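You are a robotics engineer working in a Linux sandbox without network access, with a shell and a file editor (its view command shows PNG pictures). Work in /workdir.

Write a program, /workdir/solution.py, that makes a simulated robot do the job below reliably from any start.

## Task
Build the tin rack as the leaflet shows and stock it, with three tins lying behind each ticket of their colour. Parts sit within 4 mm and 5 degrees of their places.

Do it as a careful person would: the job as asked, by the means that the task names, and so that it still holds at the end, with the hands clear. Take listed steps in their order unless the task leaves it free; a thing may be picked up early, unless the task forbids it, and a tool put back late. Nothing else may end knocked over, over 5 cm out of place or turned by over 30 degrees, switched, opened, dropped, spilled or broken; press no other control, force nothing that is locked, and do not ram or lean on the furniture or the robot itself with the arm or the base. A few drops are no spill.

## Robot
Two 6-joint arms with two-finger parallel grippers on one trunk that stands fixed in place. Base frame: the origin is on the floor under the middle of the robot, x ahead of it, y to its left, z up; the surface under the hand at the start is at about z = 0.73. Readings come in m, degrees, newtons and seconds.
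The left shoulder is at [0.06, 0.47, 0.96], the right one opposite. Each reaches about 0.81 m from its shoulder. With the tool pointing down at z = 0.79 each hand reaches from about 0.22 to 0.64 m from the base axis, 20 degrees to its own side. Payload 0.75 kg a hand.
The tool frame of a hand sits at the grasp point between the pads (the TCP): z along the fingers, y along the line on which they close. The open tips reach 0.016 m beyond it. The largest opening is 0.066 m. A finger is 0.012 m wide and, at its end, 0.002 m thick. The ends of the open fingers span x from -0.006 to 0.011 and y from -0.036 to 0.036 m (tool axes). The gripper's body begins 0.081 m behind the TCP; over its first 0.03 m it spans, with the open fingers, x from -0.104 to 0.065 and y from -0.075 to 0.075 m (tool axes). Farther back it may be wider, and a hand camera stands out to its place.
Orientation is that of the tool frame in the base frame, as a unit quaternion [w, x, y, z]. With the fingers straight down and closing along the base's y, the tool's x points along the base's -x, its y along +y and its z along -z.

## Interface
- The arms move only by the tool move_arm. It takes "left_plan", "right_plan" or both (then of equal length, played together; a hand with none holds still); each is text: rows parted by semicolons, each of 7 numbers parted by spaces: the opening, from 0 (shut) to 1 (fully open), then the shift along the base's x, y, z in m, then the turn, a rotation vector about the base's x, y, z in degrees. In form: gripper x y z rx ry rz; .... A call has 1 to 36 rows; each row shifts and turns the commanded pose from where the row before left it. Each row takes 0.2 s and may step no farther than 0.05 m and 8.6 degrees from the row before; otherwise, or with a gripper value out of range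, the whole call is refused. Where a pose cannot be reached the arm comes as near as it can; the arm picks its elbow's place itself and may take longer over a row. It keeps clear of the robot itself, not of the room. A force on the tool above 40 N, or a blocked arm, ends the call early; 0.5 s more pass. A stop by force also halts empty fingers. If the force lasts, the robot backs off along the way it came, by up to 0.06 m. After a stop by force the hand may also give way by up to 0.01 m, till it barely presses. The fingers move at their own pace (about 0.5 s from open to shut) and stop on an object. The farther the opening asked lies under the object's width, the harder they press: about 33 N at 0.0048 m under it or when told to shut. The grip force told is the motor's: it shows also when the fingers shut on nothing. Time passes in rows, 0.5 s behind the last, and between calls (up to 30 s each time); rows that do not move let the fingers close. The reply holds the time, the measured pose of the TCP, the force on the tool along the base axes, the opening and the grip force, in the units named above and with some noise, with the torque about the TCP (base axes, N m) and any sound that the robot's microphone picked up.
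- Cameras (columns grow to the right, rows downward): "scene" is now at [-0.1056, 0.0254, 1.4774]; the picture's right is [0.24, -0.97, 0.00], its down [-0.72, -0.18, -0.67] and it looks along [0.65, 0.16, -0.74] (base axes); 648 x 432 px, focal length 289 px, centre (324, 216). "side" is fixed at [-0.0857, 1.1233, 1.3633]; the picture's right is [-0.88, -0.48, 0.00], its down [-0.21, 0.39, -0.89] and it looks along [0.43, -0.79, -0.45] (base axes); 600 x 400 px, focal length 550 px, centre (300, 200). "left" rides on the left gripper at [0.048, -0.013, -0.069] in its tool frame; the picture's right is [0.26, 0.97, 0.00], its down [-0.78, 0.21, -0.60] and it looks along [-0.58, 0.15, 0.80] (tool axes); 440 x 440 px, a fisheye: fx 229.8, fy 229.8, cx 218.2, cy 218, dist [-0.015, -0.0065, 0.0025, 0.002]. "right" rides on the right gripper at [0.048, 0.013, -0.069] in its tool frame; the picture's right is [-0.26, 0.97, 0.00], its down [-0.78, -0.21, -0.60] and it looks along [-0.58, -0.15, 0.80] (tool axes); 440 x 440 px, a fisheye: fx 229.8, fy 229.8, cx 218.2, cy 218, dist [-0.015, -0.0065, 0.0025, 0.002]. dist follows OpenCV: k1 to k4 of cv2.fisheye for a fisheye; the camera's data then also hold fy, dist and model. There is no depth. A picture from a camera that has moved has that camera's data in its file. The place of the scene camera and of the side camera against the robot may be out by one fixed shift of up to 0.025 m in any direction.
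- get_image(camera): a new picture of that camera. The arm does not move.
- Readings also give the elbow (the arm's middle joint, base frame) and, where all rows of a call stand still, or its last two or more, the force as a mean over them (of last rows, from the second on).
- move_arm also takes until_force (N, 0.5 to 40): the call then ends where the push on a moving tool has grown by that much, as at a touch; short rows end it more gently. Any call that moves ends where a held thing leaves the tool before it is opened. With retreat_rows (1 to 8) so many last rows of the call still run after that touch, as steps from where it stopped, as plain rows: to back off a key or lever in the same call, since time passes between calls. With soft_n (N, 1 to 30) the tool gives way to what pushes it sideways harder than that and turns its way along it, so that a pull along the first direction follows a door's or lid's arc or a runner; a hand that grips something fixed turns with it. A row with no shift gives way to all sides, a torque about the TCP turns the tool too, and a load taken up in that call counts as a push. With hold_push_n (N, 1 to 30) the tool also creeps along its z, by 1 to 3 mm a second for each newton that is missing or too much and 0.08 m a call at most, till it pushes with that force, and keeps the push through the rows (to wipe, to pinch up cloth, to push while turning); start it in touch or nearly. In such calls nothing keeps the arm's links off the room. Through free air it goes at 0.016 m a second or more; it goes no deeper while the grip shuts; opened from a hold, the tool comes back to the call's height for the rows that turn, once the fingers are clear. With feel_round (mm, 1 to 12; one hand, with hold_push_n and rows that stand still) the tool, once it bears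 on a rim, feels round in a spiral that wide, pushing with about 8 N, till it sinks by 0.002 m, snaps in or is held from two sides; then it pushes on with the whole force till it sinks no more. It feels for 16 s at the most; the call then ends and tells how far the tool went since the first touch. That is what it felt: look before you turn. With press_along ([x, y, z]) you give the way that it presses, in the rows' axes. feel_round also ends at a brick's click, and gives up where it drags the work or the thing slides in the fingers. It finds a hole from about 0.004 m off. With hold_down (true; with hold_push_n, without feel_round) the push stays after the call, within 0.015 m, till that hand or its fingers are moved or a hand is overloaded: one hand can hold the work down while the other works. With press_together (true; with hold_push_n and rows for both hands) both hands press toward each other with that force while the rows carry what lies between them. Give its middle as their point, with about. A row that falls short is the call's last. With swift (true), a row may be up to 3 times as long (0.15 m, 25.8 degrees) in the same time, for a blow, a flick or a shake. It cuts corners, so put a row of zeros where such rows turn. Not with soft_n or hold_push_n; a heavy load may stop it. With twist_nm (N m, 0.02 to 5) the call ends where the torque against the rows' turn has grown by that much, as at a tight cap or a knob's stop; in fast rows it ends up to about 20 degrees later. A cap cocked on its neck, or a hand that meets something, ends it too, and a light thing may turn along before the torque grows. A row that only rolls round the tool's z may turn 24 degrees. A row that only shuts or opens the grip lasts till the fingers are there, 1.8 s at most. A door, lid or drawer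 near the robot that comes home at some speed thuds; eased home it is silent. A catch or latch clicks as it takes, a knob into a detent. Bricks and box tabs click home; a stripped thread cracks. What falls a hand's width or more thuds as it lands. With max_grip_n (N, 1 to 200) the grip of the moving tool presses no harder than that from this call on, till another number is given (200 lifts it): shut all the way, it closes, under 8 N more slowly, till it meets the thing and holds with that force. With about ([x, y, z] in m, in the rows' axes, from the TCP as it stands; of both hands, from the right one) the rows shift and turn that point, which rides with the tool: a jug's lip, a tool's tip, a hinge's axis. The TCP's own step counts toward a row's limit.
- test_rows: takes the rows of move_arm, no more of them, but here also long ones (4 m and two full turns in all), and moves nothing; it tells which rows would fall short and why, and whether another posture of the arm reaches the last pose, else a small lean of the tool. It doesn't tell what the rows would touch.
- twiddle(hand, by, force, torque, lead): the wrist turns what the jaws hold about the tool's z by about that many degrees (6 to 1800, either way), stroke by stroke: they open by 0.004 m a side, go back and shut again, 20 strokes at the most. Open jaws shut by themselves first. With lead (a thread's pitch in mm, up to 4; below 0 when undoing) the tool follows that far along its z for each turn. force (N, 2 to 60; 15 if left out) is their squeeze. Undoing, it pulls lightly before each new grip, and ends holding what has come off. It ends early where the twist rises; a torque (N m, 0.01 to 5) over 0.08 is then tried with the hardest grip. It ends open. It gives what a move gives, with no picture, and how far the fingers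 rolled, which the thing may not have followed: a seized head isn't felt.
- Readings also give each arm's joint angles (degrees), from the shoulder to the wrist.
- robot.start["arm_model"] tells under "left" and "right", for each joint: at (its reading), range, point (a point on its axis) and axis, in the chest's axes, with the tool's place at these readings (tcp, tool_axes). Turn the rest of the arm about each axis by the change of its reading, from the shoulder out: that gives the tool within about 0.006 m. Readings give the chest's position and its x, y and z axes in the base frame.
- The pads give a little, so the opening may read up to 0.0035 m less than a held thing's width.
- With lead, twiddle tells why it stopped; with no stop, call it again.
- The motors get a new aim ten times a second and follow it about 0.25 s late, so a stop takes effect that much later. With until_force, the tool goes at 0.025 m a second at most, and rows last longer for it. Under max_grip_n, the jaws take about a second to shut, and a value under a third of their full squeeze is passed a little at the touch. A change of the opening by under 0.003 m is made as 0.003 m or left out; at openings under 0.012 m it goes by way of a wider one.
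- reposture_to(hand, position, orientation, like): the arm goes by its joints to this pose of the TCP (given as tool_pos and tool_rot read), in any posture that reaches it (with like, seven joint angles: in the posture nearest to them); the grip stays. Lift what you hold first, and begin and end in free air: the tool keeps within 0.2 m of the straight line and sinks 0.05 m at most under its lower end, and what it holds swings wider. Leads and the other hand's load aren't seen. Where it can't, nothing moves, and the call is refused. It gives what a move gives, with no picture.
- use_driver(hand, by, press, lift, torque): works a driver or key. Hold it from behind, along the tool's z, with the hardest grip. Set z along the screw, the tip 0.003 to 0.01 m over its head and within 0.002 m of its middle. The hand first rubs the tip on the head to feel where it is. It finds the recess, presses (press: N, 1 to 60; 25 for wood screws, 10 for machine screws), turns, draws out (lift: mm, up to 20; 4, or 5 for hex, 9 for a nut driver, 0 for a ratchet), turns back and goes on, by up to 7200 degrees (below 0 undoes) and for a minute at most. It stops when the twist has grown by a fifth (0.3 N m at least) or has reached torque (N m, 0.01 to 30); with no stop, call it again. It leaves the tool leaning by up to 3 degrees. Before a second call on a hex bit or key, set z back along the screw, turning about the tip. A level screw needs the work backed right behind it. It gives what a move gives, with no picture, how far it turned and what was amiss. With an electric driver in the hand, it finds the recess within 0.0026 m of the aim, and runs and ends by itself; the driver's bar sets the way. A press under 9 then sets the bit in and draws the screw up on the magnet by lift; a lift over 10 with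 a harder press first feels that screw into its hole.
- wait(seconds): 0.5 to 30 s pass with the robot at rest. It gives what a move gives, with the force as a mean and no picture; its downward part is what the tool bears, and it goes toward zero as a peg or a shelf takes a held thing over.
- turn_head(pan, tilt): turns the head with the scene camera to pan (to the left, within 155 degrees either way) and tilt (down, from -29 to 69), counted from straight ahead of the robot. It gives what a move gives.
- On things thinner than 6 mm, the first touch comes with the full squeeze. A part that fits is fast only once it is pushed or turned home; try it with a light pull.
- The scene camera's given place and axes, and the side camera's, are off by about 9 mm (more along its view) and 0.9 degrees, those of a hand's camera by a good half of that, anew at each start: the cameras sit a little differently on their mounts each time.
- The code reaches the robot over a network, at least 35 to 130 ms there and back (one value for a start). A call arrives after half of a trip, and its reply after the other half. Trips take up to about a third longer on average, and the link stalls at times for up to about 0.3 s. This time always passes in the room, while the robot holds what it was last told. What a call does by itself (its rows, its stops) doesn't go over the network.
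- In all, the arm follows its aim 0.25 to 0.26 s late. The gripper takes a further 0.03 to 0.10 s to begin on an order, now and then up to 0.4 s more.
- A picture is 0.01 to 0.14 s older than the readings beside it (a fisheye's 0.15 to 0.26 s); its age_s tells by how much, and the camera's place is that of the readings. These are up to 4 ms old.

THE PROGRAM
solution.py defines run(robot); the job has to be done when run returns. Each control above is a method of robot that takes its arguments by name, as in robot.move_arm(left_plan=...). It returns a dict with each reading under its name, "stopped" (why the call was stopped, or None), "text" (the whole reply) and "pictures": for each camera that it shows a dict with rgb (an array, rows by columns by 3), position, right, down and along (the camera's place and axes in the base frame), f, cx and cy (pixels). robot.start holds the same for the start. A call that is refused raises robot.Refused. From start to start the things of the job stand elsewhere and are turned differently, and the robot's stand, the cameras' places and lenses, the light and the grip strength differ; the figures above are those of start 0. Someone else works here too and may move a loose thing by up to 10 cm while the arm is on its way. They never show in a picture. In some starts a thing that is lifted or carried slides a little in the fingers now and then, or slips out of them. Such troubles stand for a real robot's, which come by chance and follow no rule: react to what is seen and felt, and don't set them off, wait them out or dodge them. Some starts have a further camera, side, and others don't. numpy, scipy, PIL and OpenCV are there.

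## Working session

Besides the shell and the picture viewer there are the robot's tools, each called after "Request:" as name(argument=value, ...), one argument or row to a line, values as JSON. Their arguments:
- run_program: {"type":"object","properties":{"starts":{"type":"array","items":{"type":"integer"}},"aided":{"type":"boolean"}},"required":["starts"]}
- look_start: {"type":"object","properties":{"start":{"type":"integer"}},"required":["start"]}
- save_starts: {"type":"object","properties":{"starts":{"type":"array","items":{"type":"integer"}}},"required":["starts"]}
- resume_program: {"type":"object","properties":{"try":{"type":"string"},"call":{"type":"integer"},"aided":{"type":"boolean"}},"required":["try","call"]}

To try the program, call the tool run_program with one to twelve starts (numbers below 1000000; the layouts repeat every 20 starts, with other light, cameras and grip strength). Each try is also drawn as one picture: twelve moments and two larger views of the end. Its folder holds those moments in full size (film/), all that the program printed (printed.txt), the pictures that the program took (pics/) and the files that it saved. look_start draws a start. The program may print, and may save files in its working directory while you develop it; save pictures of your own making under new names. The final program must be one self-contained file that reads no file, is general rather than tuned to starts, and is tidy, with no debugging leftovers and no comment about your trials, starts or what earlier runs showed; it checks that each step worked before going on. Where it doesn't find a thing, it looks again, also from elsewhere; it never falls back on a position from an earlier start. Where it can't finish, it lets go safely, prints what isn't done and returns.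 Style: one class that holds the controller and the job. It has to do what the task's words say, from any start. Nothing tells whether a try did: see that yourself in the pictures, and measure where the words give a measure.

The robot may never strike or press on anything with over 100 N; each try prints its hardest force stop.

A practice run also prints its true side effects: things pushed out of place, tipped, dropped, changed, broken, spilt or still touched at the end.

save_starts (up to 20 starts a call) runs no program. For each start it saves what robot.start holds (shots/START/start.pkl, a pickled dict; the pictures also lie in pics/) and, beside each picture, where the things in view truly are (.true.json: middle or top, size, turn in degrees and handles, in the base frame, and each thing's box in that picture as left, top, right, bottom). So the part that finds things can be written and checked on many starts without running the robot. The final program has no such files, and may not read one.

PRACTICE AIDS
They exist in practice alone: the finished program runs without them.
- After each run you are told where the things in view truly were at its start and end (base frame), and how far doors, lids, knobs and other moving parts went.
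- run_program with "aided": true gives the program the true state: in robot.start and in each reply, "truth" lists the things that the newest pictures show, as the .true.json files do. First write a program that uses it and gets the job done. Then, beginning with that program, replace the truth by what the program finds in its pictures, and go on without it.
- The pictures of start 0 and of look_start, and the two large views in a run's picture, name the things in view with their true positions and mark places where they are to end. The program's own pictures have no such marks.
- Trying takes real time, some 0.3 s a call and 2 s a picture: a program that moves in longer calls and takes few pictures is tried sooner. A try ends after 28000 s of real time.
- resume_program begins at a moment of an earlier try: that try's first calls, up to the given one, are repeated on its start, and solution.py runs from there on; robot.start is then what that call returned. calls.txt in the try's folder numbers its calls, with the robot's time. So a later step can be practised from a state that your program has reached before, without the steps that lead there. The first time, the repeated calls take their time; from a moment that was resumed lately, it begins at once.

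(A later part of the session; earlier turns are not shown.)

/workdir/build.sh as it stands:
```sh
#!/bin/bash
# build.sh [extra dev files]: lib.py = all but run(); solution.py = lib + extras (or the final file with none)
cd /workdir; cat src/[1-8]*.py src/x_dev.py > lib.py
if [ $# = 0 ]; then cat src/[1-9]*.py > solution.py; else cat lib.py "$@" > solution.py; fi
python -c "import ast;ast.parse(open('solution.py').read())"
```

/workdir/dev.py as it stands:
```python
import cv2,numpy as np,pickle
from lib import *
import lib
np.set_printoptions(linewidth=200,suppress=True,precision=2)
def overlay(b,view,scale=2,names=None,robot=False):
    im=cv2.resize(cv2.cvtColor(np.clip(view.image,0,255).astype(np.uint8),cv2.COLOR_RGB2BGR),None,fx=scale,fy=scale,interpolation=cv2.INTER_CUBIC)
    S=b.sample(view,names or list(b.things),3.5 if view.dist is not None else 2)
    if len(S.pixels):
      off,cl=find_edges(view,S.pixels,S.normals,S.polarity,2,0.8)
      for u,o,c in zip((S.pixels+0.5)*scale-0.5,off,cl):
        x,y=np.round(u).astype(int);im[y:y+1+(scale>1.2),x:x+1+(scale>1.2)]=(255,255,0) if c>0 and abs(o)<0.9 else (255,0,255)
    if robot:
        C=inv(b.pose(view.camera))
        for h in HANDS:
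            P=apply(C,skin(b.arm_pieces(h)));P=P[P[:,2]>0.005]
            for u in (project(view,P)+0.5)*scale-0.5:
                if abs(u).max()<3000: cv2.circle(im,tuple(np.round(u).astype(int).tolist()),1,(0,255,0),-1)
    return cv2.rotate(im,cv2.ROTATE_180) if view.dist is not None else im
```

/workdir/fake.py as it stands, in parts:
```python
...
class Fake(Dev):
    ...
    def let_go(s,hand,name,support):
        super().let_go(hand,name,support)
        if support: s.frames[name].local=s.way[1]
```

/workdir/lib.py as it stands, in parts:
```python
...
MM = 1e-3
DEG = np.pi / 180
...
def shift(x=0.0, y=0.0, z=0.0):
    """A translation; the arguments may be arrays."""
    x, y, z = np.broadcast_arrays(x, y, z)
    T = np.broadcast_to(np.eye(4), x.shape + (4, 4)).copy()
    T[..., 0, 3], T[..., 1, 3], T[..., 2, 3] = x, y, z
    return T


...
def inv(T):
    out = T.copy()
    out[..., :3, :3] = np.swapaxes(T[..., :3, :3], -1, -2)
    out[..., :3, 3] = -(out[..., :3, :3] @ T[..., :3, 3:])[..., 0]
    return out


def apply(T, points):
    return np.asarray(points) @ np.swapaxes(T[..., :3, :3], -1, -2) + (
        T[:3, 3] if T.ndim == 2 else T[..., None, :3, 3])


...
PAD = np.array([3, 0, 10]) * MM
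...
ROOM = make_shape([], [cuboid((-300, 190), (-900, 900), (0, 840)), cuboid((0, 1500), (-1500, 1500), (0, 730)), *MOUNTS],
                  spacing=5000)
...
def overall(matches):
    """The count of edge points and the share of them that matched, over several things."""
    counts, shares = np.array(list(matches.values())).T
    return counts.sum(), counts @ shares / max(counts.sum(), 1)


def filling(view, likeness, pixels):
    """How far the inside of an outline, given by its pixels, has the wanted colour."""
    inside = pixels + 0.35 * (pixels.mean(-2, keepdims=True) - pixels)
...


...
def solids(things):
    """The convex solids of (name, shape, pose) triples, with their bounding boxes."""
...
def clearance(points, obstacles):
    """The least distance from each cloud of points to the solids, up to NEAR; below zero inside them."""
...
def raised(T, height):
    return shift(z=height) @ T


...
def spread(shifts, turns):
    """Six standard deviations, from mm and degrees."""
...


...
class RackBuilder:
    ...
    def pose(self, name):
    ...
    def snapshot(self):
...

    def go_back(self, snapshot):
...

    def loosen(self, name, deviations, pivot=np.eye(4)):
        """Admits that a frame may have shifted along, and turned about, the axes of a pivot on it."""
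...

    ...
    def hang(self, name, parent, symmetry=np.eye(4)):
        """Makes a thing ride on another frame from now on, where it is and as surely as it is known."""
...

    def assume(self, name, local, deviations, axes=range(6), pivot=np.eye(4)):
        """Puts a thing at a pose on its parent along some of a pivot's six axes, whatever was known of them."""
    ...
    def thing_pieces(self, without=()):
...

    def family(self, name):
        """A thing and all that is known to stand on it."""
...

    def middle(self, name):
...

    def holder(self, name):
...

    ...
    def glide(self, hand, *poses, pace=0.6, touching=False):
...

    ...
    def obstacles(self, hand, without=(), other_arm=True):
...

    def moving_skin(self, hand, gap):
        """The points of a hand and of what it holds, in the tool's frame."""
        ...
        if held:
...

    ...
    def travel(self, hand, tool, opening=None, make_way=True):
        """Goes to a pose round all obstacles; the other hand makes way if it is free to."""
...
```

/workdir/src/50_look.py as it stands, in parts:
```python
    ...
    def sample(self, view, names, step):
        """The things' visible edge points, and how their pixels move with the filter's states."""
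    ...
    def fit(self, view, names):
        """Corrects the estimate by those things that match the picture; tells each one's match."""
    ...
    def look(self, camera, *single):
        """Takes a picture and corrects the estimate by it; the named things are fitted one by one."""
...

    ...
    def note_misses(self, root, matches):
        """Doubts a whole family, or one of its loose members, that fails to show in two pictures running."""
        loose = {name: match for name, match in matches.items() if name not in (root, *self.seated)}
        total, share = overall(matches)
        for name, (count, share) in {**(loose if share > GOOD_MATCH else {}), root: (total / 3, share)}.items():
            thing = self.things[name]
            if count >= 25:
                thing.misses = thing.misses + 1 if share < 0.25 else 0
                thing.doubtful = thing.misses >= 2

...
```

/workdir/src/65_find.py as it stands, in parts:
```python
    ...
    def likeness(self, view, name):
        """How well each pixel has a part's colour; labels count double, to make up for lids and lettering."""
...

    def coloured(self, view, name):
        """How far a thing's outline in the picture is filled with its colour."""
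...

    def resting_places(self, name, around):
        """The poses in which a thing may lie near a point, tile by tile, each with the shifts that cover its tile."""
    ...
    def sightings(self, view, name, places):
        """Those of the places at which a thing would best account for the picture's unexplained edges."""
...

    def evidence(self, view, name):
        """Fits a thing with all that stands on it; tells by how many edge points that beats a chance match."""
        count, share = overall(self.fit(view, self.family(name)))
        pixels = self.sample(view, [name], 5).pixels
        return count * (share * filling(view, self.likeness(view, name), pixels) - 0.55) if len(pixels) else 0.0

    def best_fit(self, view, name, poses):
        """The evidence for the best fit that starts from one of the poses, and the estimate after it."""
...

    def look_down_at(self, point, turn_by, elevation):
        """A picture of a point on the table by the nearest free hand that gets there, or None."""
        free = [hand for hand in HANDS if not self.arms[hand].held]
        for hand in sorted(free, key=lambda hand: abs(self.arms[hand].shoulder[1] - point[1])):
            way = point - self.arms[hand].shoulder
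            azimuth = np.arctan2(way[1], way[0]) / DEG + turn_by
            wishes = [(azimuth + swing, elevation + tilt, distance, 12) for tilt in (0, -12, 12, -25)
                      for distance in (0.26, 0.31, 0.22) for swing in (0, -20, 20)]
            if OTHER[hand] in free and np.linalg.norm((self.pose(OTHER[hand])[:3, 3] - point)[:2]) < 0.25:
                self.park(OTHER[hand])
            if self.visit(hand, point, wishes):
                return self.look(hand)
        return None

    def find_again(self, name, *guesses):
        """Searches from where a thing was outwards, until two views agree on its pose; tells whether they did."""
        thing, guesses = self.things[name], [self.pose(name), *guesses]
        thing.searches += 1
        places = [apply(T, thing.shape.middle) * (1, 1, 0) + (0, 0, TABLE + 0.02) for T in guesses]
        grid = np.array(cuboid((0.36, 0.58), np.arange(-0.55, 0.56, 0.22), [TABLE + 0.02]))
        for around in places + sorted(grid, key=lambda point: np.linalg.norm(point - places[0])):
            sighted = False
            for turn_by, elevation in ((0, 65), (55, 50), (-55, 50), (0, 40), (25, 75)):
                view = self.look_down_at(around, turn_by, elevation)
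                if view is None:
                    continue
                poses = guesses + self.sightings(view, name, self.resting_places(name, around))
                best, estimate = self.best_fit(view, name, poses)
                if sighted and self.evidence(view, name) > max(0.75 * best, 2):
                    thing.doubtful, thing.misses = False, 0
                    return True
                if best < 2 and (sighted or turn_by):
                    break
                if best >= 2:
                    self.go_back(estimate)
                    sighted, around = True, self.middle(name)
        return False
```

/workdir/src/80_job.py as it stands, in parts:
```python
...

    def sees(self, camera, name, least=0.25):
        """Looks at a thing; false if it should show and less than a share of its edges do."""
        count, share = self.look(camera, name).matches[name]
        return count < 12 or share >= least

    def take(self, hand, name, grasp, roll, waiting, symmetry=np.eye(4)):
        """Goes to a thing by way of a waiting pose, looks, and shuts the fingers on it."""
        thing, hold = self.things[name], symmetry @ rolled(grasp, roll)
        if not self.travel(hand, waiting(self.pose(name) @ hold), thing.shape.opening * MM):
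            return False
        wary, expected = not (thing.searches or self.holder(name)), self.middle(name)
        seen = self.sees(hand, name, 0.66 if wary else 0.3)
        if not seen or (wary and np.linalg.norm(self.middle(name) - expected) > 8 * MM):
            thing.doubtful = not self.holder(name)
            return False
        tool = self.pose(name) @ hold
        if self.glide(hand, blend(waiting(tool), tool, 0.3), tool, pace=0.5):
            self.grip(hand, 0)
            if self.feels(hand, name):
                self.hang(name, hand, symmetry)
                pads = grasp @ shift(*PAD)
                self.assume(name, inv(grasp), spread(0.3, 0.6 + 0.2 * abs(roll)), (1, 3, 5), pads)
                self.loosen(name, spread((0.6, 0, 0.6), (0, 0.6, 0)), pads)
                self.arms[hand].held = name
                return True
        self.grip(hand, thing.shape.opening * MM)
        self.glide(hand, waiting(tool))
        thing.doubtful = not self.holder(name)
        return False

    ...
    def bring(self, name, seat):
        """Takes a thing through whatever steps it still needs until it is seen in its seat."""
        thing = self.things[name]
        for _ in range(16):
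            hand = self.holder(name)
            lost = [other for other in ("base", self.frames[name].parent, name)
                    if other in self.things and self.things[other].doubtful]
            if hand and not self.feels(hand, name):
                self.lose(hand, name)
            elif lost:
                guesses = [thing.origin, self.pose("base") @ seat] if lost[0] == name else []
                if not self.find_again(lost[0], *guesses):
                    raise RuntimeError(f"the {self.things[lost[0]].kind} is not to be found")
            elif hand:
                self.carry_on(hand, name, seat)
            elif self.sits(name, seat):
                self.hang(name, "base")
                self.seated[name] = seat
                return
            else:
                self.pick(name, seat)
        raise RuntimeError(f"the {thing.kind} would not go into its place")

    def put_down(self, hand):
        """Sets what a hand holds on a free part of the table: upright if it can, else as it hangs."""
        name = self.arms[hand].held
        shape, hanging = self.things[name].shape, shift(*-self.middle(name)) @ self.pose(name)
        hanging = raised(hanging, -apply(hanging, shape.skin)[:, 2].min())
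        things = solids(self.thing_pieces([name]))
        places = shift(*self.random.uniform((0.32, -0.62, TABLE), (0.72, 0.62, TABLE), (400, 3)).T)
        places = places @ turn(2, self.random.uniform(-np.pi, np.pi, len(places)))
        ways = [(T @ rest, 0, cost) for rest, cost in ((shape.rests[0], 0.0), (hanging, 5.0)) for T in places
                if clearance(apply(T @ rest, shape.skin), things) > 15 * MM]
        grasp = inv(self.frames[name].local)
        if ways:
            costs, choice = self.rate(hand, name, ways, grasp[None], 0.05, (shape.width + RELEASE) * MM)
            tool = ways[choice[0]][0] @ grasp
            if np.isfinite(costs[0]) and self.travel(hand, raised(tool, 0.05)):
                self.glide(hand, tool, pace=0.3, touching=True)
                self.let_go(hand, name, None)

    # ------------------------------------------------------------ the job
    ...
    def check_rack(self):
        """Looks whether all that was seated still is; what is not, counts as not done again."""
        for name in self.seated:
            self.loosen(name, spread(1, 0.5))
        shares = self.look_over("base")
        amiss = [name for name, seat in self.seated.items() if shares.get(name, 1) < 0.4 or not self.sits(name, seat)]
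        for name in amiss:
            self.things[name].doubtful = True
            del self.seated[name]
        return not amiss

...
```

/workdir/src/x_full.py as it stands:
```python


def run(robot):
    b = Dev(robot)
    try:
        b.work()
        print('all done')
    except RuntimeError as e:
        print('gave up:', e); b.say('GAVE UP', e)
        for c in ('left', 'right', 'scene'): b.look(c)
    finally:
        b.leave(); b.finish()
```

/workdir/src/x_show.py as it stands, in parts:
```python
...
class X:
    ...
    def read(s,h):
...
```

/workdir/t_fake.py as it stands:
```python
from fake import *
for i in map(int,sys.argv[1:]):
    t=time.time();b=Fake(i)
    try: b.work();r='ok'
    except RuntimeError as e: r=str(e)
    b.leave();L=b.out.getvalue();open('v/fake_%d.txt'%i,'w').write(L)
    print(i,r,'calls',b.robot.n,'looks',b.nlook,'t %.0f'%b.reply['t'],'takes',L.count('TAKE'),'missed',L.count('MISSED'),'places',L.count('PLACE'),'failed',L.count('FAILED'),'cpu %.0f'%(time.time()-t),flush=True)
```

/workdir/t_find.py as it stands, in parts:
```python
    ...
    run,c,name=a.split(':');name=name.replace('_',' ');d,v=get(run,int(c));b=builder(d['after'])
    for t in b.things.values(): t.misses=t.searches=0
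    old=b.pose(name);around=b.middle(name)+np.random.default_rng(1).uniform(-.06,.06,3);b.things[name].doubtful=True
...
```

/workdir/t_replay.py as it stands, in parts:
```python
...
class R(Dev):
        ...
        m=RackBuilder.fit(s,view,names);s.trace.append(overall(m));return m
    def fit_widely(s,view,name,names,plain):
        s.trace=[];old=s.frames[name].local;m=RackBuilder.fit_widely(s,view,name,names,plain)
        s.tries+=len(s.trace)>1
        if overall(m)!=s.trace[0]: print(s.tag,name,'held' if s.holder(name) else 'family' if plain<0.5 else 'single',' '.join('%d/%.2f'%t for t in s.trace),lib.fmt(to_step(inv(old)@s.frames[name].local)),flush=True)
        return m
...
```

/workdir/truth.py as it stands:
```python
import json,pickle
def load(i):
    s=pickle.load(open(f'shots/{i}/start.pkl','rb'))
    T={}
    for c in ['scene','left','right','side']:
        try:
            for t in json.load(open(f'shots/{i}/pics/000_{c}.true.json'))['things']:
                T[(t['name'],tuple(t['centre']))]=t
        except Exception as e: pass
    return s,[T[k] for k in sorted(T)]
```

```bash
cd /workdir && export OMP_NUM_THREADS=1 OPENBLAS_NUM_THREADS=1 && python - <<'E'
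def sub(f,a,b):
    s=open(f).read();assert s.count(a)==1,(f,a,s.count(a));open(f,'w').write(s.replace(a,b))
sub('src/50_look.py','thing.misses + 1 if share < 0.25 else 0','thing.misses + 1 if share < 0.3 else 0')
sub('src/65_find.py','''        count, share = overall(self.fit(view, self.family(name)))
        pixels = self.sample(view, [name], 5).pixels
        return count * (share * filling(view, self.likeness(view, name), pixels) - 0.55) if len(pixels) else 0.0
''','''        count, share = overall(self.fit(view, self.family(name)))
        return count * (share * self.coloured(view, name) - 0.58) if self.plausible(name) else -np.inf
''')
sub('src/65_find.py','''    def evidence(self''','''    def plausible(self, name):
        """Whether a thing, as estimated, is neither sunk in the table nor in a part whose place is sure."""
        points = apply(self.pose(name), self.things[name].shape.skin)
        unsure = [other for other, thing in self.things.items() if thing.doubtful or not hasattr(thing.shape, "pads")]
        parts = self.thing_pieces(unsure + self.family(name)) + [("table", ROOM, np.eye(4))]
        return clearance(points, solids(parts)) > -7 * MM

    def evidence(self''')
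sub('src/65_find.py','''            sighted = False
            for turn_by, elevation in ((0, 65), (55, 50), (-55, 50), (0, 40), (25, 75)):
                view = self.look_down_at(around, turn_by, elevation)
                if view is None:
                    continue
                poses = guesses + self.sightings(view, name, self.resting_places(name, around))
                best, estimate = self.best_fit(view, name, poses)
                if sighted and self.evidence(view, name) > max(0.75 * best, 2):
                    thing.doubtful, thing.misses = False, 0
                    return True
                if best < 2 and (sighted or turn_by):
                    break
                if best >= 2:
                    self.go_back(estimate)
                    sighted, around = True, self.middle(name)
        return False
''','''            sighted, blanks = False, 0
            for turn_by, elevation in ((0, 65), (45, 50), (-45, 50), (0, 40), (25, 75), (-25, 60)):
                view = blanks < 2 + sighted and self.look_down_at(around, turn_by, elevation)
                if not view:
                    continue
                poses = guesses + self.sightings(view, name, self.resting_places(name, around))
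                best, estimate = self.best_fit(view, name, poses)
                before = self.snapshot()
                if sighted and self.evidence(view, name) > max(0.75 * best, 2):
                    thing.doubtful, thing.misses = False, 0
                    return True
                self.go_back(estimate if best >= 2 else before)
                if best >= 2:
                    sighted, around = True, self.middle(name)
                blanks += best < 2
        return False
''')
sub('src/80_job.py','''    def sees(self, camera, name, least=0.25):
        """Looks at a thing; false if it should show and less than a share of its edges do."""
        count, share = self.look(camera, name).matches[name]
        return count < 12 or share >= least
''','''    def sees(self, camera, name):
        """Looks at a thing; false if it should show and does not. One that lies free has to show plainly."""
        view = self.look(camera, name)
        count, share = view.matches[name]
        return count < 12 or (share >= 0.25 if self.holder(name) else share * self.coloured(view, name) >= 0.55)
''')
sub('src/80_job.py','''        wary, expected = not (thing.searches or self.holder(name)), self.middle(name)
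        seen = self.sees(hand, name, 0.66 if wary else 0.3)
        if not seen or (wary and np.linalg.norm(self.middle(name) - expected) > 8 * MM):
            thing.doubtful = not self.holder(name)
            return False
''','''        expected = self.frames[name].local
        seen = self.sees(hand, name)
        strayed = np.linalg.norm(apply(inv(expected) @ self.frames[name].local, thing.shape.middle) - thing.shape.middle)
        if not seen or (strayed > 8 * MM and not (thing.searches or self.holder(name))):
            thing.doubtful = not self.holder(name)
            return False
''')
sub('src/80_job.py','''                pads = grasp @ shift(*PAD)
                self.assume(name, inv(grasp), spread(0.3, 0.6 + 0.2 * abs(roll)), (1, 3, 5), pads)
''','''                pads, askew = shift(*apply(grasp, PAD)), abs(roll) * (1.0 if thing.kind == "ramp" else 0.2)
                self.assume(name, inv(grasp), spread(0.3, (0.6 + askew, 0, 0.6 + 0.1 * abs(roll))), (1, 3, 5), pads)
''')
sub('src/80_job.py','''                self.hang(name, "base")
                self.seated[name] = seat
                return
''','''                self.hang(name, "base")
                if thing.kind != "tin":
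                    self.assume(name, seat, spread(0.5, 0.5))
                self.seated[name] = seat
                return
''')
sub('src/80_job.py','''        """Sets what a hand holds on a free part of the table: upright if it can, else as it hangs."""''',
'''        """Sets what a hand holds on a free part of the table, upright if it can; else on whatever is below it."""''')
sub('src/80_job.py','''            tool = ways[choice[0]][0] @ grasp
            if np.isfinite(costs[0]) and self.travel(hand, raised(tool, 0.05)):
                self.glide(hand, tool, pace=0.3, touching=True)
                self.let_go(hand, name, None)
''','''            if np.isfinite(costs[0]):
                self.travel(hand, raised(ways[choice[0]][0] @ grasp, 0.05))
        tools = raised(self.pose(hand), -np.arange(0, 0.8, 0.002))
        room = clearance(apply(tools, self.moving_skin(hand, self.arms[hand].gap)), self.obstacles(hand))
        self.glide(hand, tools[np.argmax(room < MM)], pace=0.3, touching=True)
        self.let_go(hand, name, None)
''')
sub('src/80_job.py','''        for name in self.seated:
            self.loosen(name, spread(1, 0.5))
        shares''','''        for name in self.seated:
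            self.loosen(name, spread(0.7, 0.5))
        shares''')
E
./build.sh src/x_full.py; cat fake.py; cat t_stand.py
```

```text
"""kinematic stand-in for the robot, with perfect sight, to test planning offline"""
from dev import *
from truth import load
import io,sys
class FakeRobot:
    class Refused(Exception): pass
    def __init__(s,i):
        s.start,s.T=load(i);s.cmd={};s.gap={h:0.066 for h in HANDS};s.t=0;s.b=None
    def reply(s):
        r=dict(t=s.t,stopped=None,text='')
        for h in HANDS:
            a=s.b.arms[h];T=s.cmd.setdefault(h,forward(a.shoulder,a.angles));q,reach=inverse(a.shoulder,T)
            if reach>0.6045: print('REACH',h,reach)
            T=forward(a.shoulder,q)
            r[h+'_joint angles']=np.insert(q*a.signs/DEG,2,0);r[h+'_tool_pos']=T[:3,3];r[h+'_tool_rot']=np.roll(Rotation.from_matrix(T[:3,:3]).as_quat(),1)
            r[h+'_finger_gap']=s.gap[h];r[h+'_contact_force']=[0,0,0];r[h+'_finger_force']=0
        return r
    def reposture_to(s,hand,position,orientation,like):
        T=shift(*position);T[:3,:3]=Rotation.from_quat(np.roll(orientation,-1)).as_matrix();s.cmd[hand]=T;return s.reply()
    def move_arm(s,**kw):
        for h in HANDS:
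            for row in kw.get(h+'_plan','').split(';'):
                if not row: continue
                v=np.array(row.split(),float);T=s.cmd[h];N=to_pose(np.r_[0,0,0,v[4:]*DEG])@T;N[:3,3]=T[:3,3]+v[1:4];s.cmd[h]=N;s.t+=0.2
                assert np.linalg.norm(v[1:4])<=0.05 and np.linalg.norm(v[4:])<=8.6 and 0<=v[0]<=1
                w=s.b.width_between(h);s.gap[h]=max(v[0]*0.066,w)
        s.t+=0.6;return s.reply()
class Fake(Dev):
    def __init__(s,i,quiet=True):
        lib.LAG[:,[1,3,4]]=0;lib.LAG[:,2]*=0.01
        r=FakeRobot(i);super().__init__(r);r.b=s;s.T=r.T;s.out=io.StringIO() if quiet else sys.stdout;s.nlook=0
    def mark(s,tag): s.say('MARK',tag)
    def width_between(s,h):
        p=apply(s.pose(h),PAD)
        for n,t in s.things.items():
            if hasattr(t.shape,'width') and clearance(p[None],solids([(n,t.shape,s.pose(n))]))<0.001: return (t.shape.width-1)*MM
        return 0.015*(clearance(p[None],solids([('',SHAPES['base'],s.pose('base'))]))<0.001)
    def find_kit(s):
        T=s.T;B=[t for t in T if 'base' in t['name']][0];r=min([t for t in T if t['name']=='ramp'],key=lambda t:t['centre'][0]);n=[t for t in T if t['name'].endswith(' tin')];c=np.mean([t['centre'] for t in n],0)
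        P={'base':shift(*B['centre'][:2],TABLE)@at(1.8,0,0,B['yaw']+90),'parts tray':shift(r['centre'][0]+.1353,r['centre'][1]-.021,TABLE),'tins tray':shift(c[0],c[1],TABLE)@turn(2,(n[0]['yaw']+90)*DEG)@at(50.6,-.6,0),'leaflet':shift(B['centre'][0]+.17,B['centre'][1]-0.03,TABLE)}
        for name,X in P.items():
            s.add_thing(name,name,None,X,spread(.1,.1))
            for kind,local in KIT.get(name,()): s.add_thing(f"{kind} {len(s.things)}",kind,name,local,spread(.1,.1))
        for n,c in zip([n for n in s.things if s.things[n].kind in('tin','ticket')],'brgrbggrbgbr'): s.things[n].votes[{'r':'red','g':'green','b':'blue'}[c]]=5
    def look(s,camera,*single):
        s.views.setdefault(camera,make_view(s.robot.start['pictures'][camera],camera+' camera'))
        s.nlook+=1;s.views[camera].matches={n:(100,0.9) for n in s.things};return s.views[camera]
    def let_go(s,hand,name,support):
        super().let_go(hand,name,support)
        if support: s.frames[name].local=s.way[1]
from fake import *
for i in map(int,sys.argv[1:]):
    b=Fake(i);b.survey();n=len(b.out.getvalue())
    b.draw_nearer();print(i,b.out.getvalue()[n:][:1500 if len(sys.argv)<4 else 130].rstrip(),flush=True)
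```

```bash
cd /workdir && export OMP_NUM_THREADS=1 OPENBLAS_NUM_THREADS=1 && python - <<'E'
def sub(f,a,b):
    s=open(f).read();assert s.count(a)==1,(f,a,s.count(a));open(f,'w').write(s.replace(a,b))
sub('fake.py','''    def let_go(s''','''    def coloured(s,view,name): return 1.0
    def let_go(s''')
sub('t_fake.py',"'cpu %.0f'%(time.time()-t)","'cpu %.0f'%(time.time()-t),'elbow',sorted((round(m['path'][:,2].min()/DEG),m['held'] or '') for m in b.moves if m['touching'])[:9:2],'j2 %.0f'%max(m['path'][:,1].max()/DEG for m in b.moves)")
E
(timeout 570 python t_fake.py 7 15 0 1 2 3 4 5 6 8 > v/f1.txt 2>&1 & timeout 570 python t_fake.py 9 10 11 12 13 14 16 17 18 19 > v/f2.txt 2>&1; wait); cat v/f1.txt v/f2.txt
```

```text
7 ok calls 311 looks 168 t 839 takes 23 missed 0 places 20 failed 0 cpu 45 elbow [(32, 'divider 22'), (35, 'divider 9'), (38, 'tin 19'), (39, 'tin 20'), (40, 'divider 10')] j2 67
15 ok calls 310 looks 171 t 811 takes 24 missed 0 places 20 failed 0 cpu 41 elbow [(36, 'divider 10'), (39, 'header 21'), (40, 'tin 20'), (41, 'divider 22'), (41, 'tin 20')] j2 64
0 ok calls 319 looks 175 t 826 takes 27 missed 0 places 20 failed 0 cpu 45 elbow [(35, 'divider 10'), (37, 'tin 17'), (39, 'divider 22'), (40, 'header 21'), (41, 'tin 19')] j2 66
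1 ok calls 278 looks 157 t 709 takes 21 missed 0 places 20 failed 0 cpu 44 elbow [(40, ''), (40, 'ramp 2'), (42, 'header 21'), (43, 'divider 10'), (43, 'tin 16')] j2 67
2 ok calls 330 looks 180 t 863 takes 27 missed 0 places 20 failed 0 cpu 36 elbow [(33, 'divider 10'), (38, 'tin 19'), (41, ''), (43, 'tin 17'), (45, '')] j2 65
3 ok calls 286 looks 160 t 729 takes 22 missed 0 places 20 failed 0 cpu 43 elbow [(37, 'header 21'), (38, 'header 21'), (38, 'ramp 2'), (39, 'header 21'), (43, 'tin 15')] j2 68
4 ok calls 295 looks 163 t 773 takes 23 missed 0 places 20 failed 0 cpu 45 elbow [(31, 'divider 22'), (35, 'divider 22'), (37, ''), (41, 'tin 15'), (43, '')] j2 66
5 ok calls 273 looks 154 t 704 takes 20 missed 0 places 20 failed 0 cpu 42 elbow [(40, 'tin 14'), (41, 'tin 16'), (43, ''), (43, 'ramp 2'), (43, 'tin 20')] j2 66
6 ok calls 292 looks 163 t 738 takes 23 missed 0 places 20 failed 0 cpu 44 elbow [(39, 'ticket 5'), (40, 'ticket 5'), (41, 'header 21'), (43, 'header 21'), (44, '')] j2 66
8 ok calls 311 looks 169 t 828 takes 25 missed 0 places 20 failed 0 cpu 45 elbow [(37, 'tin 15'), (40, ''), (41, 'ramp 4'), (42, ''), (44, '')] j2 64
9 ok calls 323 looks 175 t 861 takes 27 missed 0 places 20 failed 0 cpu 45 elbow [(36, 'divider 10'), (41, 'tin 18'), (42, 'ramp 3'), (43, ''), (43, 'header 21')] j2 66
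10 ok calls 279 looks 157 t 714 takes 21 missed 0 places 20 failed 0 cpu 46 elbow [(39, 'tin 14'), (41, 'tin 12'), (42, 'ramp 2'), (42, 'tin 20'), (43, 'tin 20')] j2 66
11 ok calls 319 looks 175 t 846 takes 27 missed 0 places 20 failed 0 cpu 34 elbow [(33, 'divider 10'), (43, 'ramp 4'), (44, ''), (44, 'ramp 4'), (46, 'header 21')] j2 64
12 ok calls 326 looks 175 t 862 takes 27 missed 0 places 20 failed 0 cpu 36 elbow [(30, 'divider 22'), (37, 'header 21'), (40, 'tin 13'), (41, 'header 21'), (42, 'tin 17')] j2 68
13 ok calls 295 looks 163 t 774 takes 23 missed 0 places 20 failed 0 cpu 33 elbow [(38, 'ramp 4'), (39, 'ramp 4'), (43, 'tin 18'), (44, ''), (44, 'ramp 2')] j2 65
14 ok calls 308 looks 169 t 791 takes 25 missed 0 places 20 failed 0 cpu 38 elbow [(38, 'tin 18'), (41, 'tin 14'), (42, 'divider 10'), (43, ''), (43, 'divider 10')] j2 62
16 ok calls 338 looks 180 t 903 takes 27 missed 0 places 20 failed 0 cpu 35 elbow [(35, 'divider 10'), (38, 'divider 22'), (39, 'tin 13'), (40, 'tin 13'), (41, '')] j2 67
17 ok calls 311 looks 169 t 824 takes 25 missed 0 places 20 failed 0 cpu 31 elbow [(37, 'tin 15'), (40, ''), (41, ''), (41, 'divider 10'), (43, '')] j2 63
18 ok calls 272 looks 154 t 699 takes 20 missed 0 places 20 failed 0 cpu 40 elbow [(40, 'tin 14'), (42, 'header 21'), (43, ''), (43, 'header 21'), (43, 'ramp 2')] j2 66
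19 ok calls 287 looks 160 t 749 takes 22 missed 0 places 20 failed 0 cpu 42 elbow [(41, ''), (41, 'ramp 2'), (42, 'divider 10'), (43, ''), (45, 'tin 14')] j2 66
```

```bash
cd /workdir && export OMP_NUM_THREADS=1 OPENBLAS_NUM_THREADS=1 && sed -i 's/def fit_widely(s,view,name,names,plain):/def fit_widely(s,view,name,names,plain,gain):/; s/RackBuilder.fit_widely(s,view,name,names,plain)/RackBuilder.fit_widely(s,view,name,names,plain,gain)/' t_replay.py && (python t_replay.py 011_start0 011_start3 011_start11 > v/f1.txt 2>&1 & python t_find.py 011_start10:320:tin_16 011_start4:464:tin_13 011_start4:468:tin_13 011_start13:454:tin_14 011_start13:456:tin_14 011_start13:459:tin_14 011_start4:389:tin_19 011_start13:224:ticket_5 011_start4:173:header_21; wait); cat v/f1.txt
```

```text
[0 637] best fit 7.3 [ 407.52 -228.09  762.15][ -0.26   0.2  -90.73]
[0 637] best fit -inf [ 408.69 -226.34  758.  ][  -4.07   -3.84 -102.37]
[0 637] best fit -inf [ 414.89 -232.48  760.  ][  -0.   -0. -117.]
[0 637] best fit -inf [ 408.89 -226.48  760.  ][ 0.  0. -9.]
[0 637] best fit -inf [ 408.89 -226.48  760.  ][  -0.   -0. -180.]
[0 637] best fit -inf [ 411.31 -231.17  760.11][ -3.3   -2.52 -79.81]
[0 637] best fit -12.7 [ 402.89 -210.48  760.  ][  -0.   -0. -171.]
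[0 637] best fit -22.7 [ 402.89 -226.48  760.  ][  -0.   -0. -162.]
[0 637] best fit -inf [ 420.89 -238.48  760.  ][  0.   0. -27.]
[0 637] best fit -inf [ 420.89 -238.48  760.  ][  0.   0. -45.]
[0 637] best fit -inf [ 408.89 -204.48  760.  ][ 0.  0. -9.]
[0 637] best fit -18.5 [ 372.89 -210.48  760.  ][  0.   0. -36.]
[0 637] best fit -inf [ 408.89 -226.48  760.  ][  -0.   -0. -144.]
[0 637] best fit -inf [ 426.89 -186.48  760.  ][  -0.   -0. -126.]
[0 637] best fit -inf [ 432.89 -186.48  760.  ][  -0.   -0. -144.]
[0 637] best fit -inf [ 414.89 -198.48  760.  ][  0.   0. -18.]
011_start10:320:tin_16 1s 1s best 0 [                   7 -9223372036854775808 -9223372036854775808 -9223372036854775808 -9223372036854775808 -9223372036854775808                  -13                  -23 -9223372036854775808
 -9223372036854775808 -9223372036854775808                  -19 -9223372036854775808 -9223372036854775808 -9223372036854775808 -9223372036854775808] [0.04 0.44 0.12][-0.8   0.19 -1.05]
[0 987] best fit 12.3 [ 337.35 -251.68  760.44][  0.37   0.09 -91.11]
[0 987] best fit 13.8 [ 337.96 -252.94  761.58][  0.25  -0.32 -91.47]
[0 987] best fit 7.9 [ 336.91 -252.4   761.06][ -0.34  -0.5  -89.75]
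[0 987] best fit -29.9 [ 339.78 -248.61  760.  ][  -0.   -0. -180.]
[0 987] best fit -26.7 [ 339.78 -248.61  760.  ][ 0.  0. -9.]
[0 987] best fit -14.4 [ 333.78 -248.61  760.  ][  -0.   -0. -117.]
[0 987] best fit -25.0 [ 333.78 -266.61  760.  ][  0.   0. -18.]
[0 987] best fit -24.7 [ 345.78 -266.61  760.  ][  0.   0. -27.]
[0 987] best fit -24.0 [ 327.78 -244.61  760.  ][  -0.   -0. -171.]
[0 987] best fit -26.3 [ 327.78 -266.61  760.  ][  -0.   -0. -153.]
[0 987] best fit -9.1 [ 357.78 -220.61  760.  ][  -0.   -0. -117.]
[0 987] best fit -26.1 [ 345.78 -248.61  760.  ][  0.   0. -36.]
[0 987] best fit -13.9 [ 327.78 -220.61  760.  ][  0.   0. -72.]
[0 987] best fit -35.5 [ 345.78 -266.61  760.  ][  0.   0. -45.]
[0 987] best fit -17.0 [ 345.78 -248.61  760.  ][  0.   0. -54.]
[0 987] best fit -23.3 [ 321.78 -260.61  760.  ][  -0.   -0. -144.]
011_start4:464:tin_13 1s 2s best 1 [ 12  14   8 -30 -27 -14 -25 -25 -24 -26  -9 -26 -14 -35 -17 -23] [-0.4  -2.28  2.14][-1.06 -0.31 -1.53]
[0 1002] best fit 10.2 [ 336.89 -252.23  761.14][  0.59  -0.36 -90.99]
[0 1002] best fit 4.0 [ 336.56 -253.35  763.62][ -3.64  -2.79 -93.51]
[0 1002] best fit -5.7 [ 333.82 -253.12  760.73][ -1.17  -2.96 -83.44]
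[0 1002] best fit -25.0 [ 338.23 -249.36  760.  ][ 0.  0. -9.]
[0 1002] best fit -28.1 [ 338.23 -249.36  760.  ][  -0.   -0. -180.]
[0 1002] best fit -12.6 [ 332.23 -249.36  760.  ][  -0.   -0. -117.]
[0 1002] best fit -27.1 [ 338.23 -267.36  760.  ][  0.   0. -18.]
[0 1002] best fit -20.9 [ 332.23 -233.36  760.  ][  -0.   -0. -171.]
[0 1002] best fit -25.5 [ 332.23 -249.36  760.  ][  -0.   -0. -153.]
[0 1002] best fit -5.4 [ 355.27 -221.02  760.04][   1.59    0.37 -114.32]
[0 1002] best fit -14.0 [ 326.23 -221.36  760.  ][  0.   0. -72.]
[0 1002] best fit -18.9 [ 338.23 -233.36  760.  ][ 0.  0. -9.]
[0 1002] best fit -23.4 [ 344.23 -249.36  760.  ][  0.   0. -36.]
[0 1002] best fit -15.8 [ 344.23 -249.36  760.  ][  0.   0. -54.]
[0 1002] best fit -26.6 [ 286.23 -239.36  757.  ][  -0.   -0. -171.]
[0 1002] best fit -26.5 [ 326.23 -261.36  760.  ][  -0.   -0. -144.]
011_start4:468:tin_13 1s 2s best 0 [ 10   4  -6 -25 -28 -13 -27 -21 -25  -5 -14 -19 -23 -16 -27 -26] [ 0.08 -0.82  1.02][-0.    0.08 -0.54]
[0 951] best fit 17.2 [ 300.12 -382.78  759.44][  0.31   0.48 -91.26]
[0 951] best fit -12.1 [ 292.1  -383.13  761.37][  10.36   -0.32 -177.79]
[0 951] best fit -18.2 [ 294.21 -387.66  760.  ][ 0.  0. -9.]
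[0 951] best fit 1.7 [ 304.42 -384.29  761.56][ -0.64  -0.4  -95.81]
[0 951] best fit -24.2 [ 248.21 -377.66  757.  ][  -0.   -0. -171.]
[0 951] best fit -13.7 [ 300.21 -365.66  760.  ][  0.   0. -72.]
[0 951] best fit -20.5 [ 294.21 -377.66  760.  ][  0.   0. -63.]
[0 951] best fit -25.3 [ 288.21 -393.66  760.  ][  -0.   -0. -117.]
[0 951] best fit -19.3 [ 294.21 -393.66  760.  ][  -0.   -0. -171.]
[0 951] best fit -25.6 [ 294.21 -371.66  760.  ][  -0.   -0. -162.]
[0 951] best fit -inf [ 306.21 -341.66  760.  ][  -0.   -0. -117.]
[0 951] best fit -32.4 [ 294.21 -405.66  760.  ][  -0.   -0. -135.]
[0 951] best fit -15.6 [ 330.21 -359.66  760.  ][  -0.   -0. -144.]
[0 951] best fit -19.3 [ 330.21 -371.66  760.  ][  -0.   -0. -135.]
[0 951] best fit -21.0 [ 294.21 -393.66  760.  ][  0.   0. -27.]
[0 951] best fit -24.6 [ 282.21 -381.66  760.  ][  0.   0. -63.]
011_start13:454:tin_14 0s 2s best 0 [                  17                  -12                  -18                    2                  -24                  -14                  -21                  -25                  -19
                  -26 -9223372036854775808                  -32                  -16                  -19                  -21                  -25] [ 1.33  0.93 -1.56][0.62 0.09 0.78]
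[0 958] best fit 4.0 [ 298.83 -382.13  761.44][ -1.82  -2.56 -93.08]
[0 958] best fit -23.2 [ 295.2  -399.52  760.  ][ 0.  0. -9.]
[0 958] best fit 3.0 [ 300.02 -381.66  761.8 ][ -5.27  -4.6  -94.13]
[0 958] best fit -24.5 [ 295.2  -381.52  760.  ][  -0.   -0. -180.]
[0 958] best fit -17.1 [ 289.2  -399.52  760.  ][  -0.   -0. -171.]
[0 958] best fit 1.2 [ 291.03 -383.18  762.64][ -0.85  -0.24 -80.88]
[0 958] best fit -16.4 [ 295.2  -377.52  760.  ][ 0.  0. -9.]
[0 958] best fit -11.5 [ 319.2  -381.52  760.  ][  -0.   -0. -126.]
[0 958] best fit -25.5 [ 301.2  -399.52  760.  ][  0.   0. -27.]
[0 958] best fit -6.5 [ 294.89 -381.04  759.95][  1.73   3.07 -73.63]
[0 958] best fit -16.8 [ 289.2  -359.52  760.  ][  -0.   -0. -171.]
[0 958] best fit 5.0 [ 298.96 -382.22  762.37][ -5.44  -4.25 -94.04]
[0 958] best fit -24.9 [ 295.2  -393.52  760.  ][  0.   0. -36.]
[0 958] best fit -31.5 [ 295.2  -365.52  760.  ][  0.   0. -18.]
[0 958] best fit -24.4 [ 307.2  -387.52  760.  ][  -0.   -0. -135.]
[0 958] best fit -20.4 [ 283.2  -399.52  760.  ][  -0.   -0. -144.]
011_start13:456:tin_14 1s 2s best 11 [  4 -23   3 -24 -17   1 -16 -12 -25  -6 -17   5 -25 -32 -24 -20] [-0.82  1.36  2.24][-6.    0.71 -2.65]
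[0 970] best fit 13.6 [ 300.23 -387.13  757.39][ -1.76  -1.91 -94.07]
[0 970] best fit -1.0 [ 307.87 -371.47  760.11][  7.06   9.81 -71.52]
[0 970] best fit -19.6 [ 289.07 -384.02  760.  ][  -0.   -0. -117.]
[0 970] best fit 16.2 [ 297.86 -383.18  760.9 ][  0.15   0.42 -92.11]
[0 970] best fit 13.3 [ 302.86 -385.79  759.11][ -0.97  -0.84 -90.48]
[0 970] best fit -15.9 [ 283.07 -384.02  760.  ][  -0.   -0. -180.]
[0 970] best fit -10.7 [ 289.07 -368.02  760.  ][  -0.   -0. -180.]
[0 970] best fit -13.7 [ 283.07 -384.02  760.  ][ 0.  0. -9.]
[0 970] best fit -10.5 [ 337.07 -368.02  760.  ][  0.   0. -18.]
[0 970] best fit -34.9 [ 289.07 -396.02  760.  ][  -0.   -0. -135.]
[0 970] best fit -8.2 [ 283.22 -372.49  760.15][ 0.42  4.43 -3.88]
[0 970] best fit -16.6 [ 295.07 -368.02  760.  ][  -0.   -0. -162.]
[0 970] best fit -8.1 [ 339.31 -366.73  762.77][ -0.07   0.59 -32.25]
[0 970] best fit -10.6 [ 349.07 -390.02  760.  ][  0.   0. -18.]
[0 970] best fit -23.9 [ 283.07 -396.02  760.  ][  -0.   -0. -153.]
[0 970] best fit 0.0 [ 301.73 -380.34  762.97][  2.41   2.22 -84.72]
011_start13:459:tin_14 0s 2s best 3 [ 14  -1 -20  16  13 -16 -11 -14 -11 -35  -8 -17  -8 -11 -24   0] [-1.79 -9.1   4.65][4.2  0.04 0.38]
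[0 835] best fit 12.6 [ 505.25 -247.72  760.05][  0.65   0.05 -91.09]
[0 835] best fit 9.8 [ 505.1  -247.95  760.25][  0.43   0.22 -91.58]
[0 835] best fit -9.8 [ 494.09 -247.17  760.  ][  0.   0. -72.]
[0 835] best fit -inf [ 506.09 -219.17  760.  ][  0.   0. -90.]
[0 835] best fit -25.9 [ 500.09 -247.17  760.  ][  -0.   -0. -171.]
[0 835] best fit -15.3 [ 512.09 -247.17  760.  ][  0.   0. -63.]
[0 835] best fit -inf [ 364.09 -259.17  760.  ][  0.   0. -27.]
[0 835] best fit -18.0 [ 524.09 -247.17  760.  ][  -0.   -0. -117.]
[0 835] best fit -inf [ 364.09 -247.17  788.  ][  -0.   -0. -108.]
[0 835] best fit -29.8 [ 506.09 -265.17  760.  ][ 0.  0. -9.]
[0 835] best fit -inf [ 524.09 -225.17  760.  ][  -0.   -0. -117.]
[0 835] best fit -inf [ 500.09 -219.17  760.  ][  -0.   -0. -108.]
[0 835] best fit -inf [ 506.09 -207.17  760.  ][  -0.   -0. -180.]
[0 835] best fit -16.8 [ 494.09 -247.17  760.  ][  -0.   -0. -126.]
[0 835] best fit -22.5 [ 512.09 -247.17  760.  ][  0.   0. -36.]
[0 835] best fit -inf [ 506.09 -207.17  760.  ][ 0.  0. -9.]
011_start4:389:tin_19 1s 2s best 0 [                  13                   10                  -10 -9223372036854775808                  -26                  -15 -9223372036854775808                  -18 -9223372036854775808
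                  -30 -9223372036854775808 -9223372036854775808 -9223372036854775808                  -17                  -22 -9223372036854775808] [0.58 1.51 0.04][ 1.12  1.32 -0.32]
[0 452] best fit 0.5 [314.39 213.97 732.75][  4.11  34.51 165.14]
[0 452] best fit -6.4 [312.52 213.59 733.5 ][  8.61  40.53 151.26]
[0 452] best fit 0.6 [316.18 221.82 733.  ][  0.   0. 168.]
[0 452] best fit 4.0 [305.03 211.36 734.53][-22.7   -0.27  -0.94]
[0 452] best fit 3.7 [308.14 226.68 735.4 ][ 1.08 -0.66  0.01]
[0 452] best fit -6.7 [316.18 227.82 733.  ][  0.   0. 156.]
[0 452] best fit -5.0 [310.89 214.54 733.5 ][ 12.17  37.47 139.82]
[0 452] best fit -0.4 [304.18 231.82 733.  ][ 0.  0. 12.]
[0 452] best fit 0.0 [301.93 222.37 734.01][  2.13  21.07 166.6 ]
[0 452] best fit -9.1 [319.34 219.21 733.87][-57.94 -18.83  32.61]
[0 452] best fit 2.7 [305.55 240.56 733.58][29.21  0.54 -1.2 ]
[0 452] best fit -3.0 [298.18 231.82 733.  ][ 0.  0. 24.]
[0 452] best fit -1.6 [309.83 217.2  735.3 ][ 16.46  36.44 130.24]
[0 452] best fit -6.5 [300.52 223.59 733.5 ][  8.61  40.53 151.26]
[0 452] best fit -5.3 [302.31 240.62 733.5 ][29.89  3.14 11.72]
[0 452] best fit 0.6 [307.76 201.45 730.18][  7.99  67.45 161.38]
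011_start13:224:ticket_5 1s 2s best 3 [ 0 -6  1  4  4 -7 -5  0  0 -9  3 -3 -2 -7 -5  1] [ -3.73 -14.43   0.46][-22.76  -0.12  -0.26]
[0 358] best fit 42.2 [ 574.1  -254.93  734.89][ -0.23   0.28 -90.59]
[0 358] best fit 1.9 [ 615.66 -260.22  736.69][-45.52 -45.91  80.77]
[0 358] best fit -74.1 [ 575.52 -288.74  733.  ][  0.   0. -84.]
[0 358] best fit -33.6 [ 605.23 -250.72  730.46][-37.69 -39.89  83.43]
[0 358] best fit -0.2 [ 615.68 -276.61  736.22][-46.   -45.56  80.79]
[0 358] best fit -15.3 [ 574.34 -255.02  734.53][-0.47 -0.89 89.43]
[0 358] best fit -47.5 [ 618.25 -244.38  735.6 ][-43.47 -51.8   89.72]
[0 358] best fit 43.2 [ 574.04 -254.89  734.92][ -0.38   0.38 -90.56]
[0 358] best fit -58.8 [ 549.03 -258.23  734.5 ][-23.21  24.03 -89.69]
[0 358] best fit -58.0 [ 618.25 -260.38  735.6 ][-43.47 -51.8   89.72]
[0 358] best fit -11.3 [ 599.11 -248.65  734.05][-23.6  -23.75  80.51]
[0 358] best fit 18.2 [ 605.86 -260.11  736.24][-22.86 -26.25  87.37]
[0 358] best fit -11.7 [ 595.42 -254.25  734.24][ 20.02 -22.05 -94.91]
[0 358] best fit -5.5 [ 605.49 -282.49  736.6 ][ 25.24 -24.44 -88.27]
[0 358] best fit 6.3 [ 595.11 -251.55  734.71][-15.69 -15.55  89.06]
[0 358] best fit 10.6 [ 598.64 -251.28  735.89][ 17.51 -19.09 -89.41]
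011_start4:173:header_21 26s 3s best 7 [ 42   2 -74 -34   0 -15 -48  43 -59 -58 -11  18 -12  -5   6  11] [ 0.   -0.14  0.39][-0.08  0.36  0.16]
011_start0 7 l parts tray family 22/0.00 21/1.00 [ 0.03  1.92 -0.  ][0.   0.   0.11]
011_start0 13 l base family 55/0.27 59/0.98 [ 0.91  1.9  -0.  ][-0.   -0.    0.26]
011_start0 93 r divider 8 held 97/0.40 99/0.82 [-0.03 -0.01 -0.48][ 0.05 -0.26 -0.  ]
011_start0 203 l ticket 5 single 19/0.58 19/0.89 [0.96 1.62 0.  ][-0.02 -0.   -0.09]
011_start0 223 l ticket 7 single 20/0.35 19/0.95 [ 1.73  1.66 -0.  ][-0.    0.   -0.15]
011_start0 463 l tin 20 held 214/0.48 202/0.83 [ 2.02 -0.03 -1.63][ 0.06  2.04 -0.04]
011_start0 500 r tins tray family 59/0.36 59/0.97 [ 6.11 -0.83  0.01][0.   0.   0.03]
011_start0 500 r tin 13 single 171/0.37 175/0.90 [-0.58 -5.51 -0.03][-0.01 -0.01 -0.09]
011_start0 524 r tins tray family 32/0.12 31/0.90 [-2.85 -2.45 -0.  ][-0.    0.    0.04]
011_start0 526 r tins tray family 33/0.03 32/1.00 [-3.17 -2.65 -0.  ][0.   0.   0.03]
011_start0 looks 189 retries 41 75s
011_start3 55 l ramp 2 single 160/0.62 159/0.82 [ 0.45  1.18 -0.03][-0.    0.03 -0.08]
011_start3 145 l divider 9 held 55/0.64 56/0.96 [-1.5   0.07 -3.99][ 0.05  3.05 -0.11]
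011_start3 184 r tins tray family 49/0.31 50/0.70 [ 1.65  1.03 -0.  ][-0.    0.    0.07]
011_start3 205 l tins tray family 47/0.34 48/0.58 49/0.76 [-10.08   0.87   0.  ][-0.   -0.   -0.43]
011_start3 207 l ticket 5 single 28/0.21 31/0.90 [ 0.8   0.94 -0.  ][-0.04 -0.   -0.43]
011_start3 400 l tin 19 held 37/0.49 35/0.69 39/0.28 38/0.26 [0.35 0.   1.37][-0.   -0.13 -0.  ]
011_start3 439 r tins tray family 44/0.39 44/0.98 [ 2.81 -1.56  0.01][ 0.    0.   -0.19]
011_start3 443 r tins tray family 39/0.23 39/0.97 [ 2.96 -1.3   0.01][ 0.  0. -0.]
011_start3 459 r tin 13 single 159/0.48 162/0.88 [ 0.28 -3.53  0.01][-0.01  0.02 -0.06]
011_start3 484 r tins tray family 37/0.32 36/0.92 [-2.97 -2.15 -0.  ][ 0.    0.   -0.04]
011_start3 looks 176 retries 49 78s
011_start11 178 r header 21 held 71/0.42 75/0.59 75/0.57 75/0.56 [ 1.98 -0.04 -4.57][-0.1  -2.79 -0.06]
011_start11 191 r header 21 held 128/0.66 131/0.82 [ 0.45 -0.17 -2.43][-0.18  0.21 -0.02]
011_start11 200 l header 21 single 54/0.54 51/0.61 54/0.74 43/0.33 [-4.25 -0.02 -0.03][ 0.03  0.02 -0.23]
011_start11 218 r tins tray family 212/0.29 197/0.51 [12.56  5.32  0.01][-0.   -0.    3.54]
011_start11 219 l ticket 5 held 21/0.38 22/0.64 21/0.67 23/0.65 [ 0.1  -0.19 -1.71][-0.27 -2.13  0.  ]
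011_start11 251 l ticket 7 held 22/0.59 22/0.86 [ 3.3  -0.06 -0.01][-0.05 -1.64  0.02]
011_start11 336 r tin 17 held 232/0.69 234/0.86 [0.44 0.02 0.38][ 0.01 -0.1   0.  ]
011_start11 382 l tin 14 held 156/0.74 144/0.92 [ 1.68 -0.   -2.19][ 0.   -0.42 -0.01]
011_start11 481 r tin 19 single 176/0.52 163/0.79 [-0.54 -4.65 -0.04][-0.01  0.02 -0.21]
011_start11 516 l parts tray family 40/0.23 41/0.71 [ 1.29 -2.32  0.  ][ 0.   -0.    0.04]
011_start11 523 r tins tray family 44/0.18 43/1.00 [ 4.67 -2.88  0.  ][-0.   -0.   -0.16]
011_start11 looks 189 retries 58 82s/workdir/t_find.py:13: RuntimeWarning: invalid value encountered in cast
  print(a,'%.0fs %.0fs'%(t1,time.time()-t-t1),'best',k,np.array([e[0] for e in E]).round().astype(int),lib.fmt(difference(old,b.pose(name))),flush=True)
```

```bash
cd /workdir && export OMP_NUM_THREADS=1 OPENBLAS_NUM_THREADS=1 && python - <<'E'
def sub(f,a,b):
    s=open(f).read();assert s.count(a)==1,(f,a,s.count(a));open(f,'w').write(s.replace(a,b))
sub('src/65_find.py','''        return count * (share * self.coloured(view, name) - 0.58) if self.plausible(name) else -np.inf
''','''        leaning = 0.15 < abs(self.pose(name)[2, 1]) < 0.97
        return count * (share * self.coloured(view, name) - 0.58) * (1 - 0.3 * leaning) if self.plausible(name) else -1e3
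''')
sub('src/65_find.py','''    def look_down_at(self, point, turn_by, elevation):''','''    def look_down_at(self, point, turn_by, elevation, distance):''')
sub('src/65_find.py','''            wishes = [(azimuth + swing, elevation + tilt, distance, 12) for tilt in (0, -12, 12, -25)
                      for distance in (0.26, 0.31, 0.22) for swing in (0, -20, 20)]''','''            wishes = [(azimuth + swing, elevation + tilt, distance + back, 12) for tilt in (0, -12, 12, -25)
                      for back in (0, 0.05, -0.04) for swing in (0, -20, 20)]''')
sub('src/65_find.py','''                view = blanks < 2 + sighted and self.look_down_at(around, turn_by, elevation)
''','''                distance = 0.19 if sighted and thing.kind in ("tin", "ticket") else 0.26
                view = blanks < 2 + sighted and self.look_down_at(around, turn_by, elevation, distance)
''')
sub('t_find.py',"for t in b.things.values(): t.misses","b.out=open('/dev/null','w')\n    for t in b.things.values(): t.misses")
E
./build.sh src/x_full.py; python t_find.py 011_start13:224:ticket_5 011_start13:226:ticket_5 011_start13:228:ticket_5
```

```text
011_start13:224:ticket_5 1s 2s best 4 [ 0 -5  1  3  4 -7 -4  0  0 -6  2 -3 -1 -5 -4  0] [-0.63  0.9   1.33][ 1.01 -0.67  0.7 ]
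011_start13:226:ticket_5 2s 3s best 1 [-2  2  1 -6 -6 -6 -7 -2 -2  2 -4 -5 -4 -1 -5 -6] [-4.39  1.46 -1.04][4.47 0.31 8.77]
011_start13:228:ticket_5 2s 2s best 3 [-5 -3  3  4 -1 -5 -2 -4  0 -3 -2 -3 -6 -4 -3 -3] [ 1.47 -6.   -1.05][-6.57  0.04 -3.46]
```

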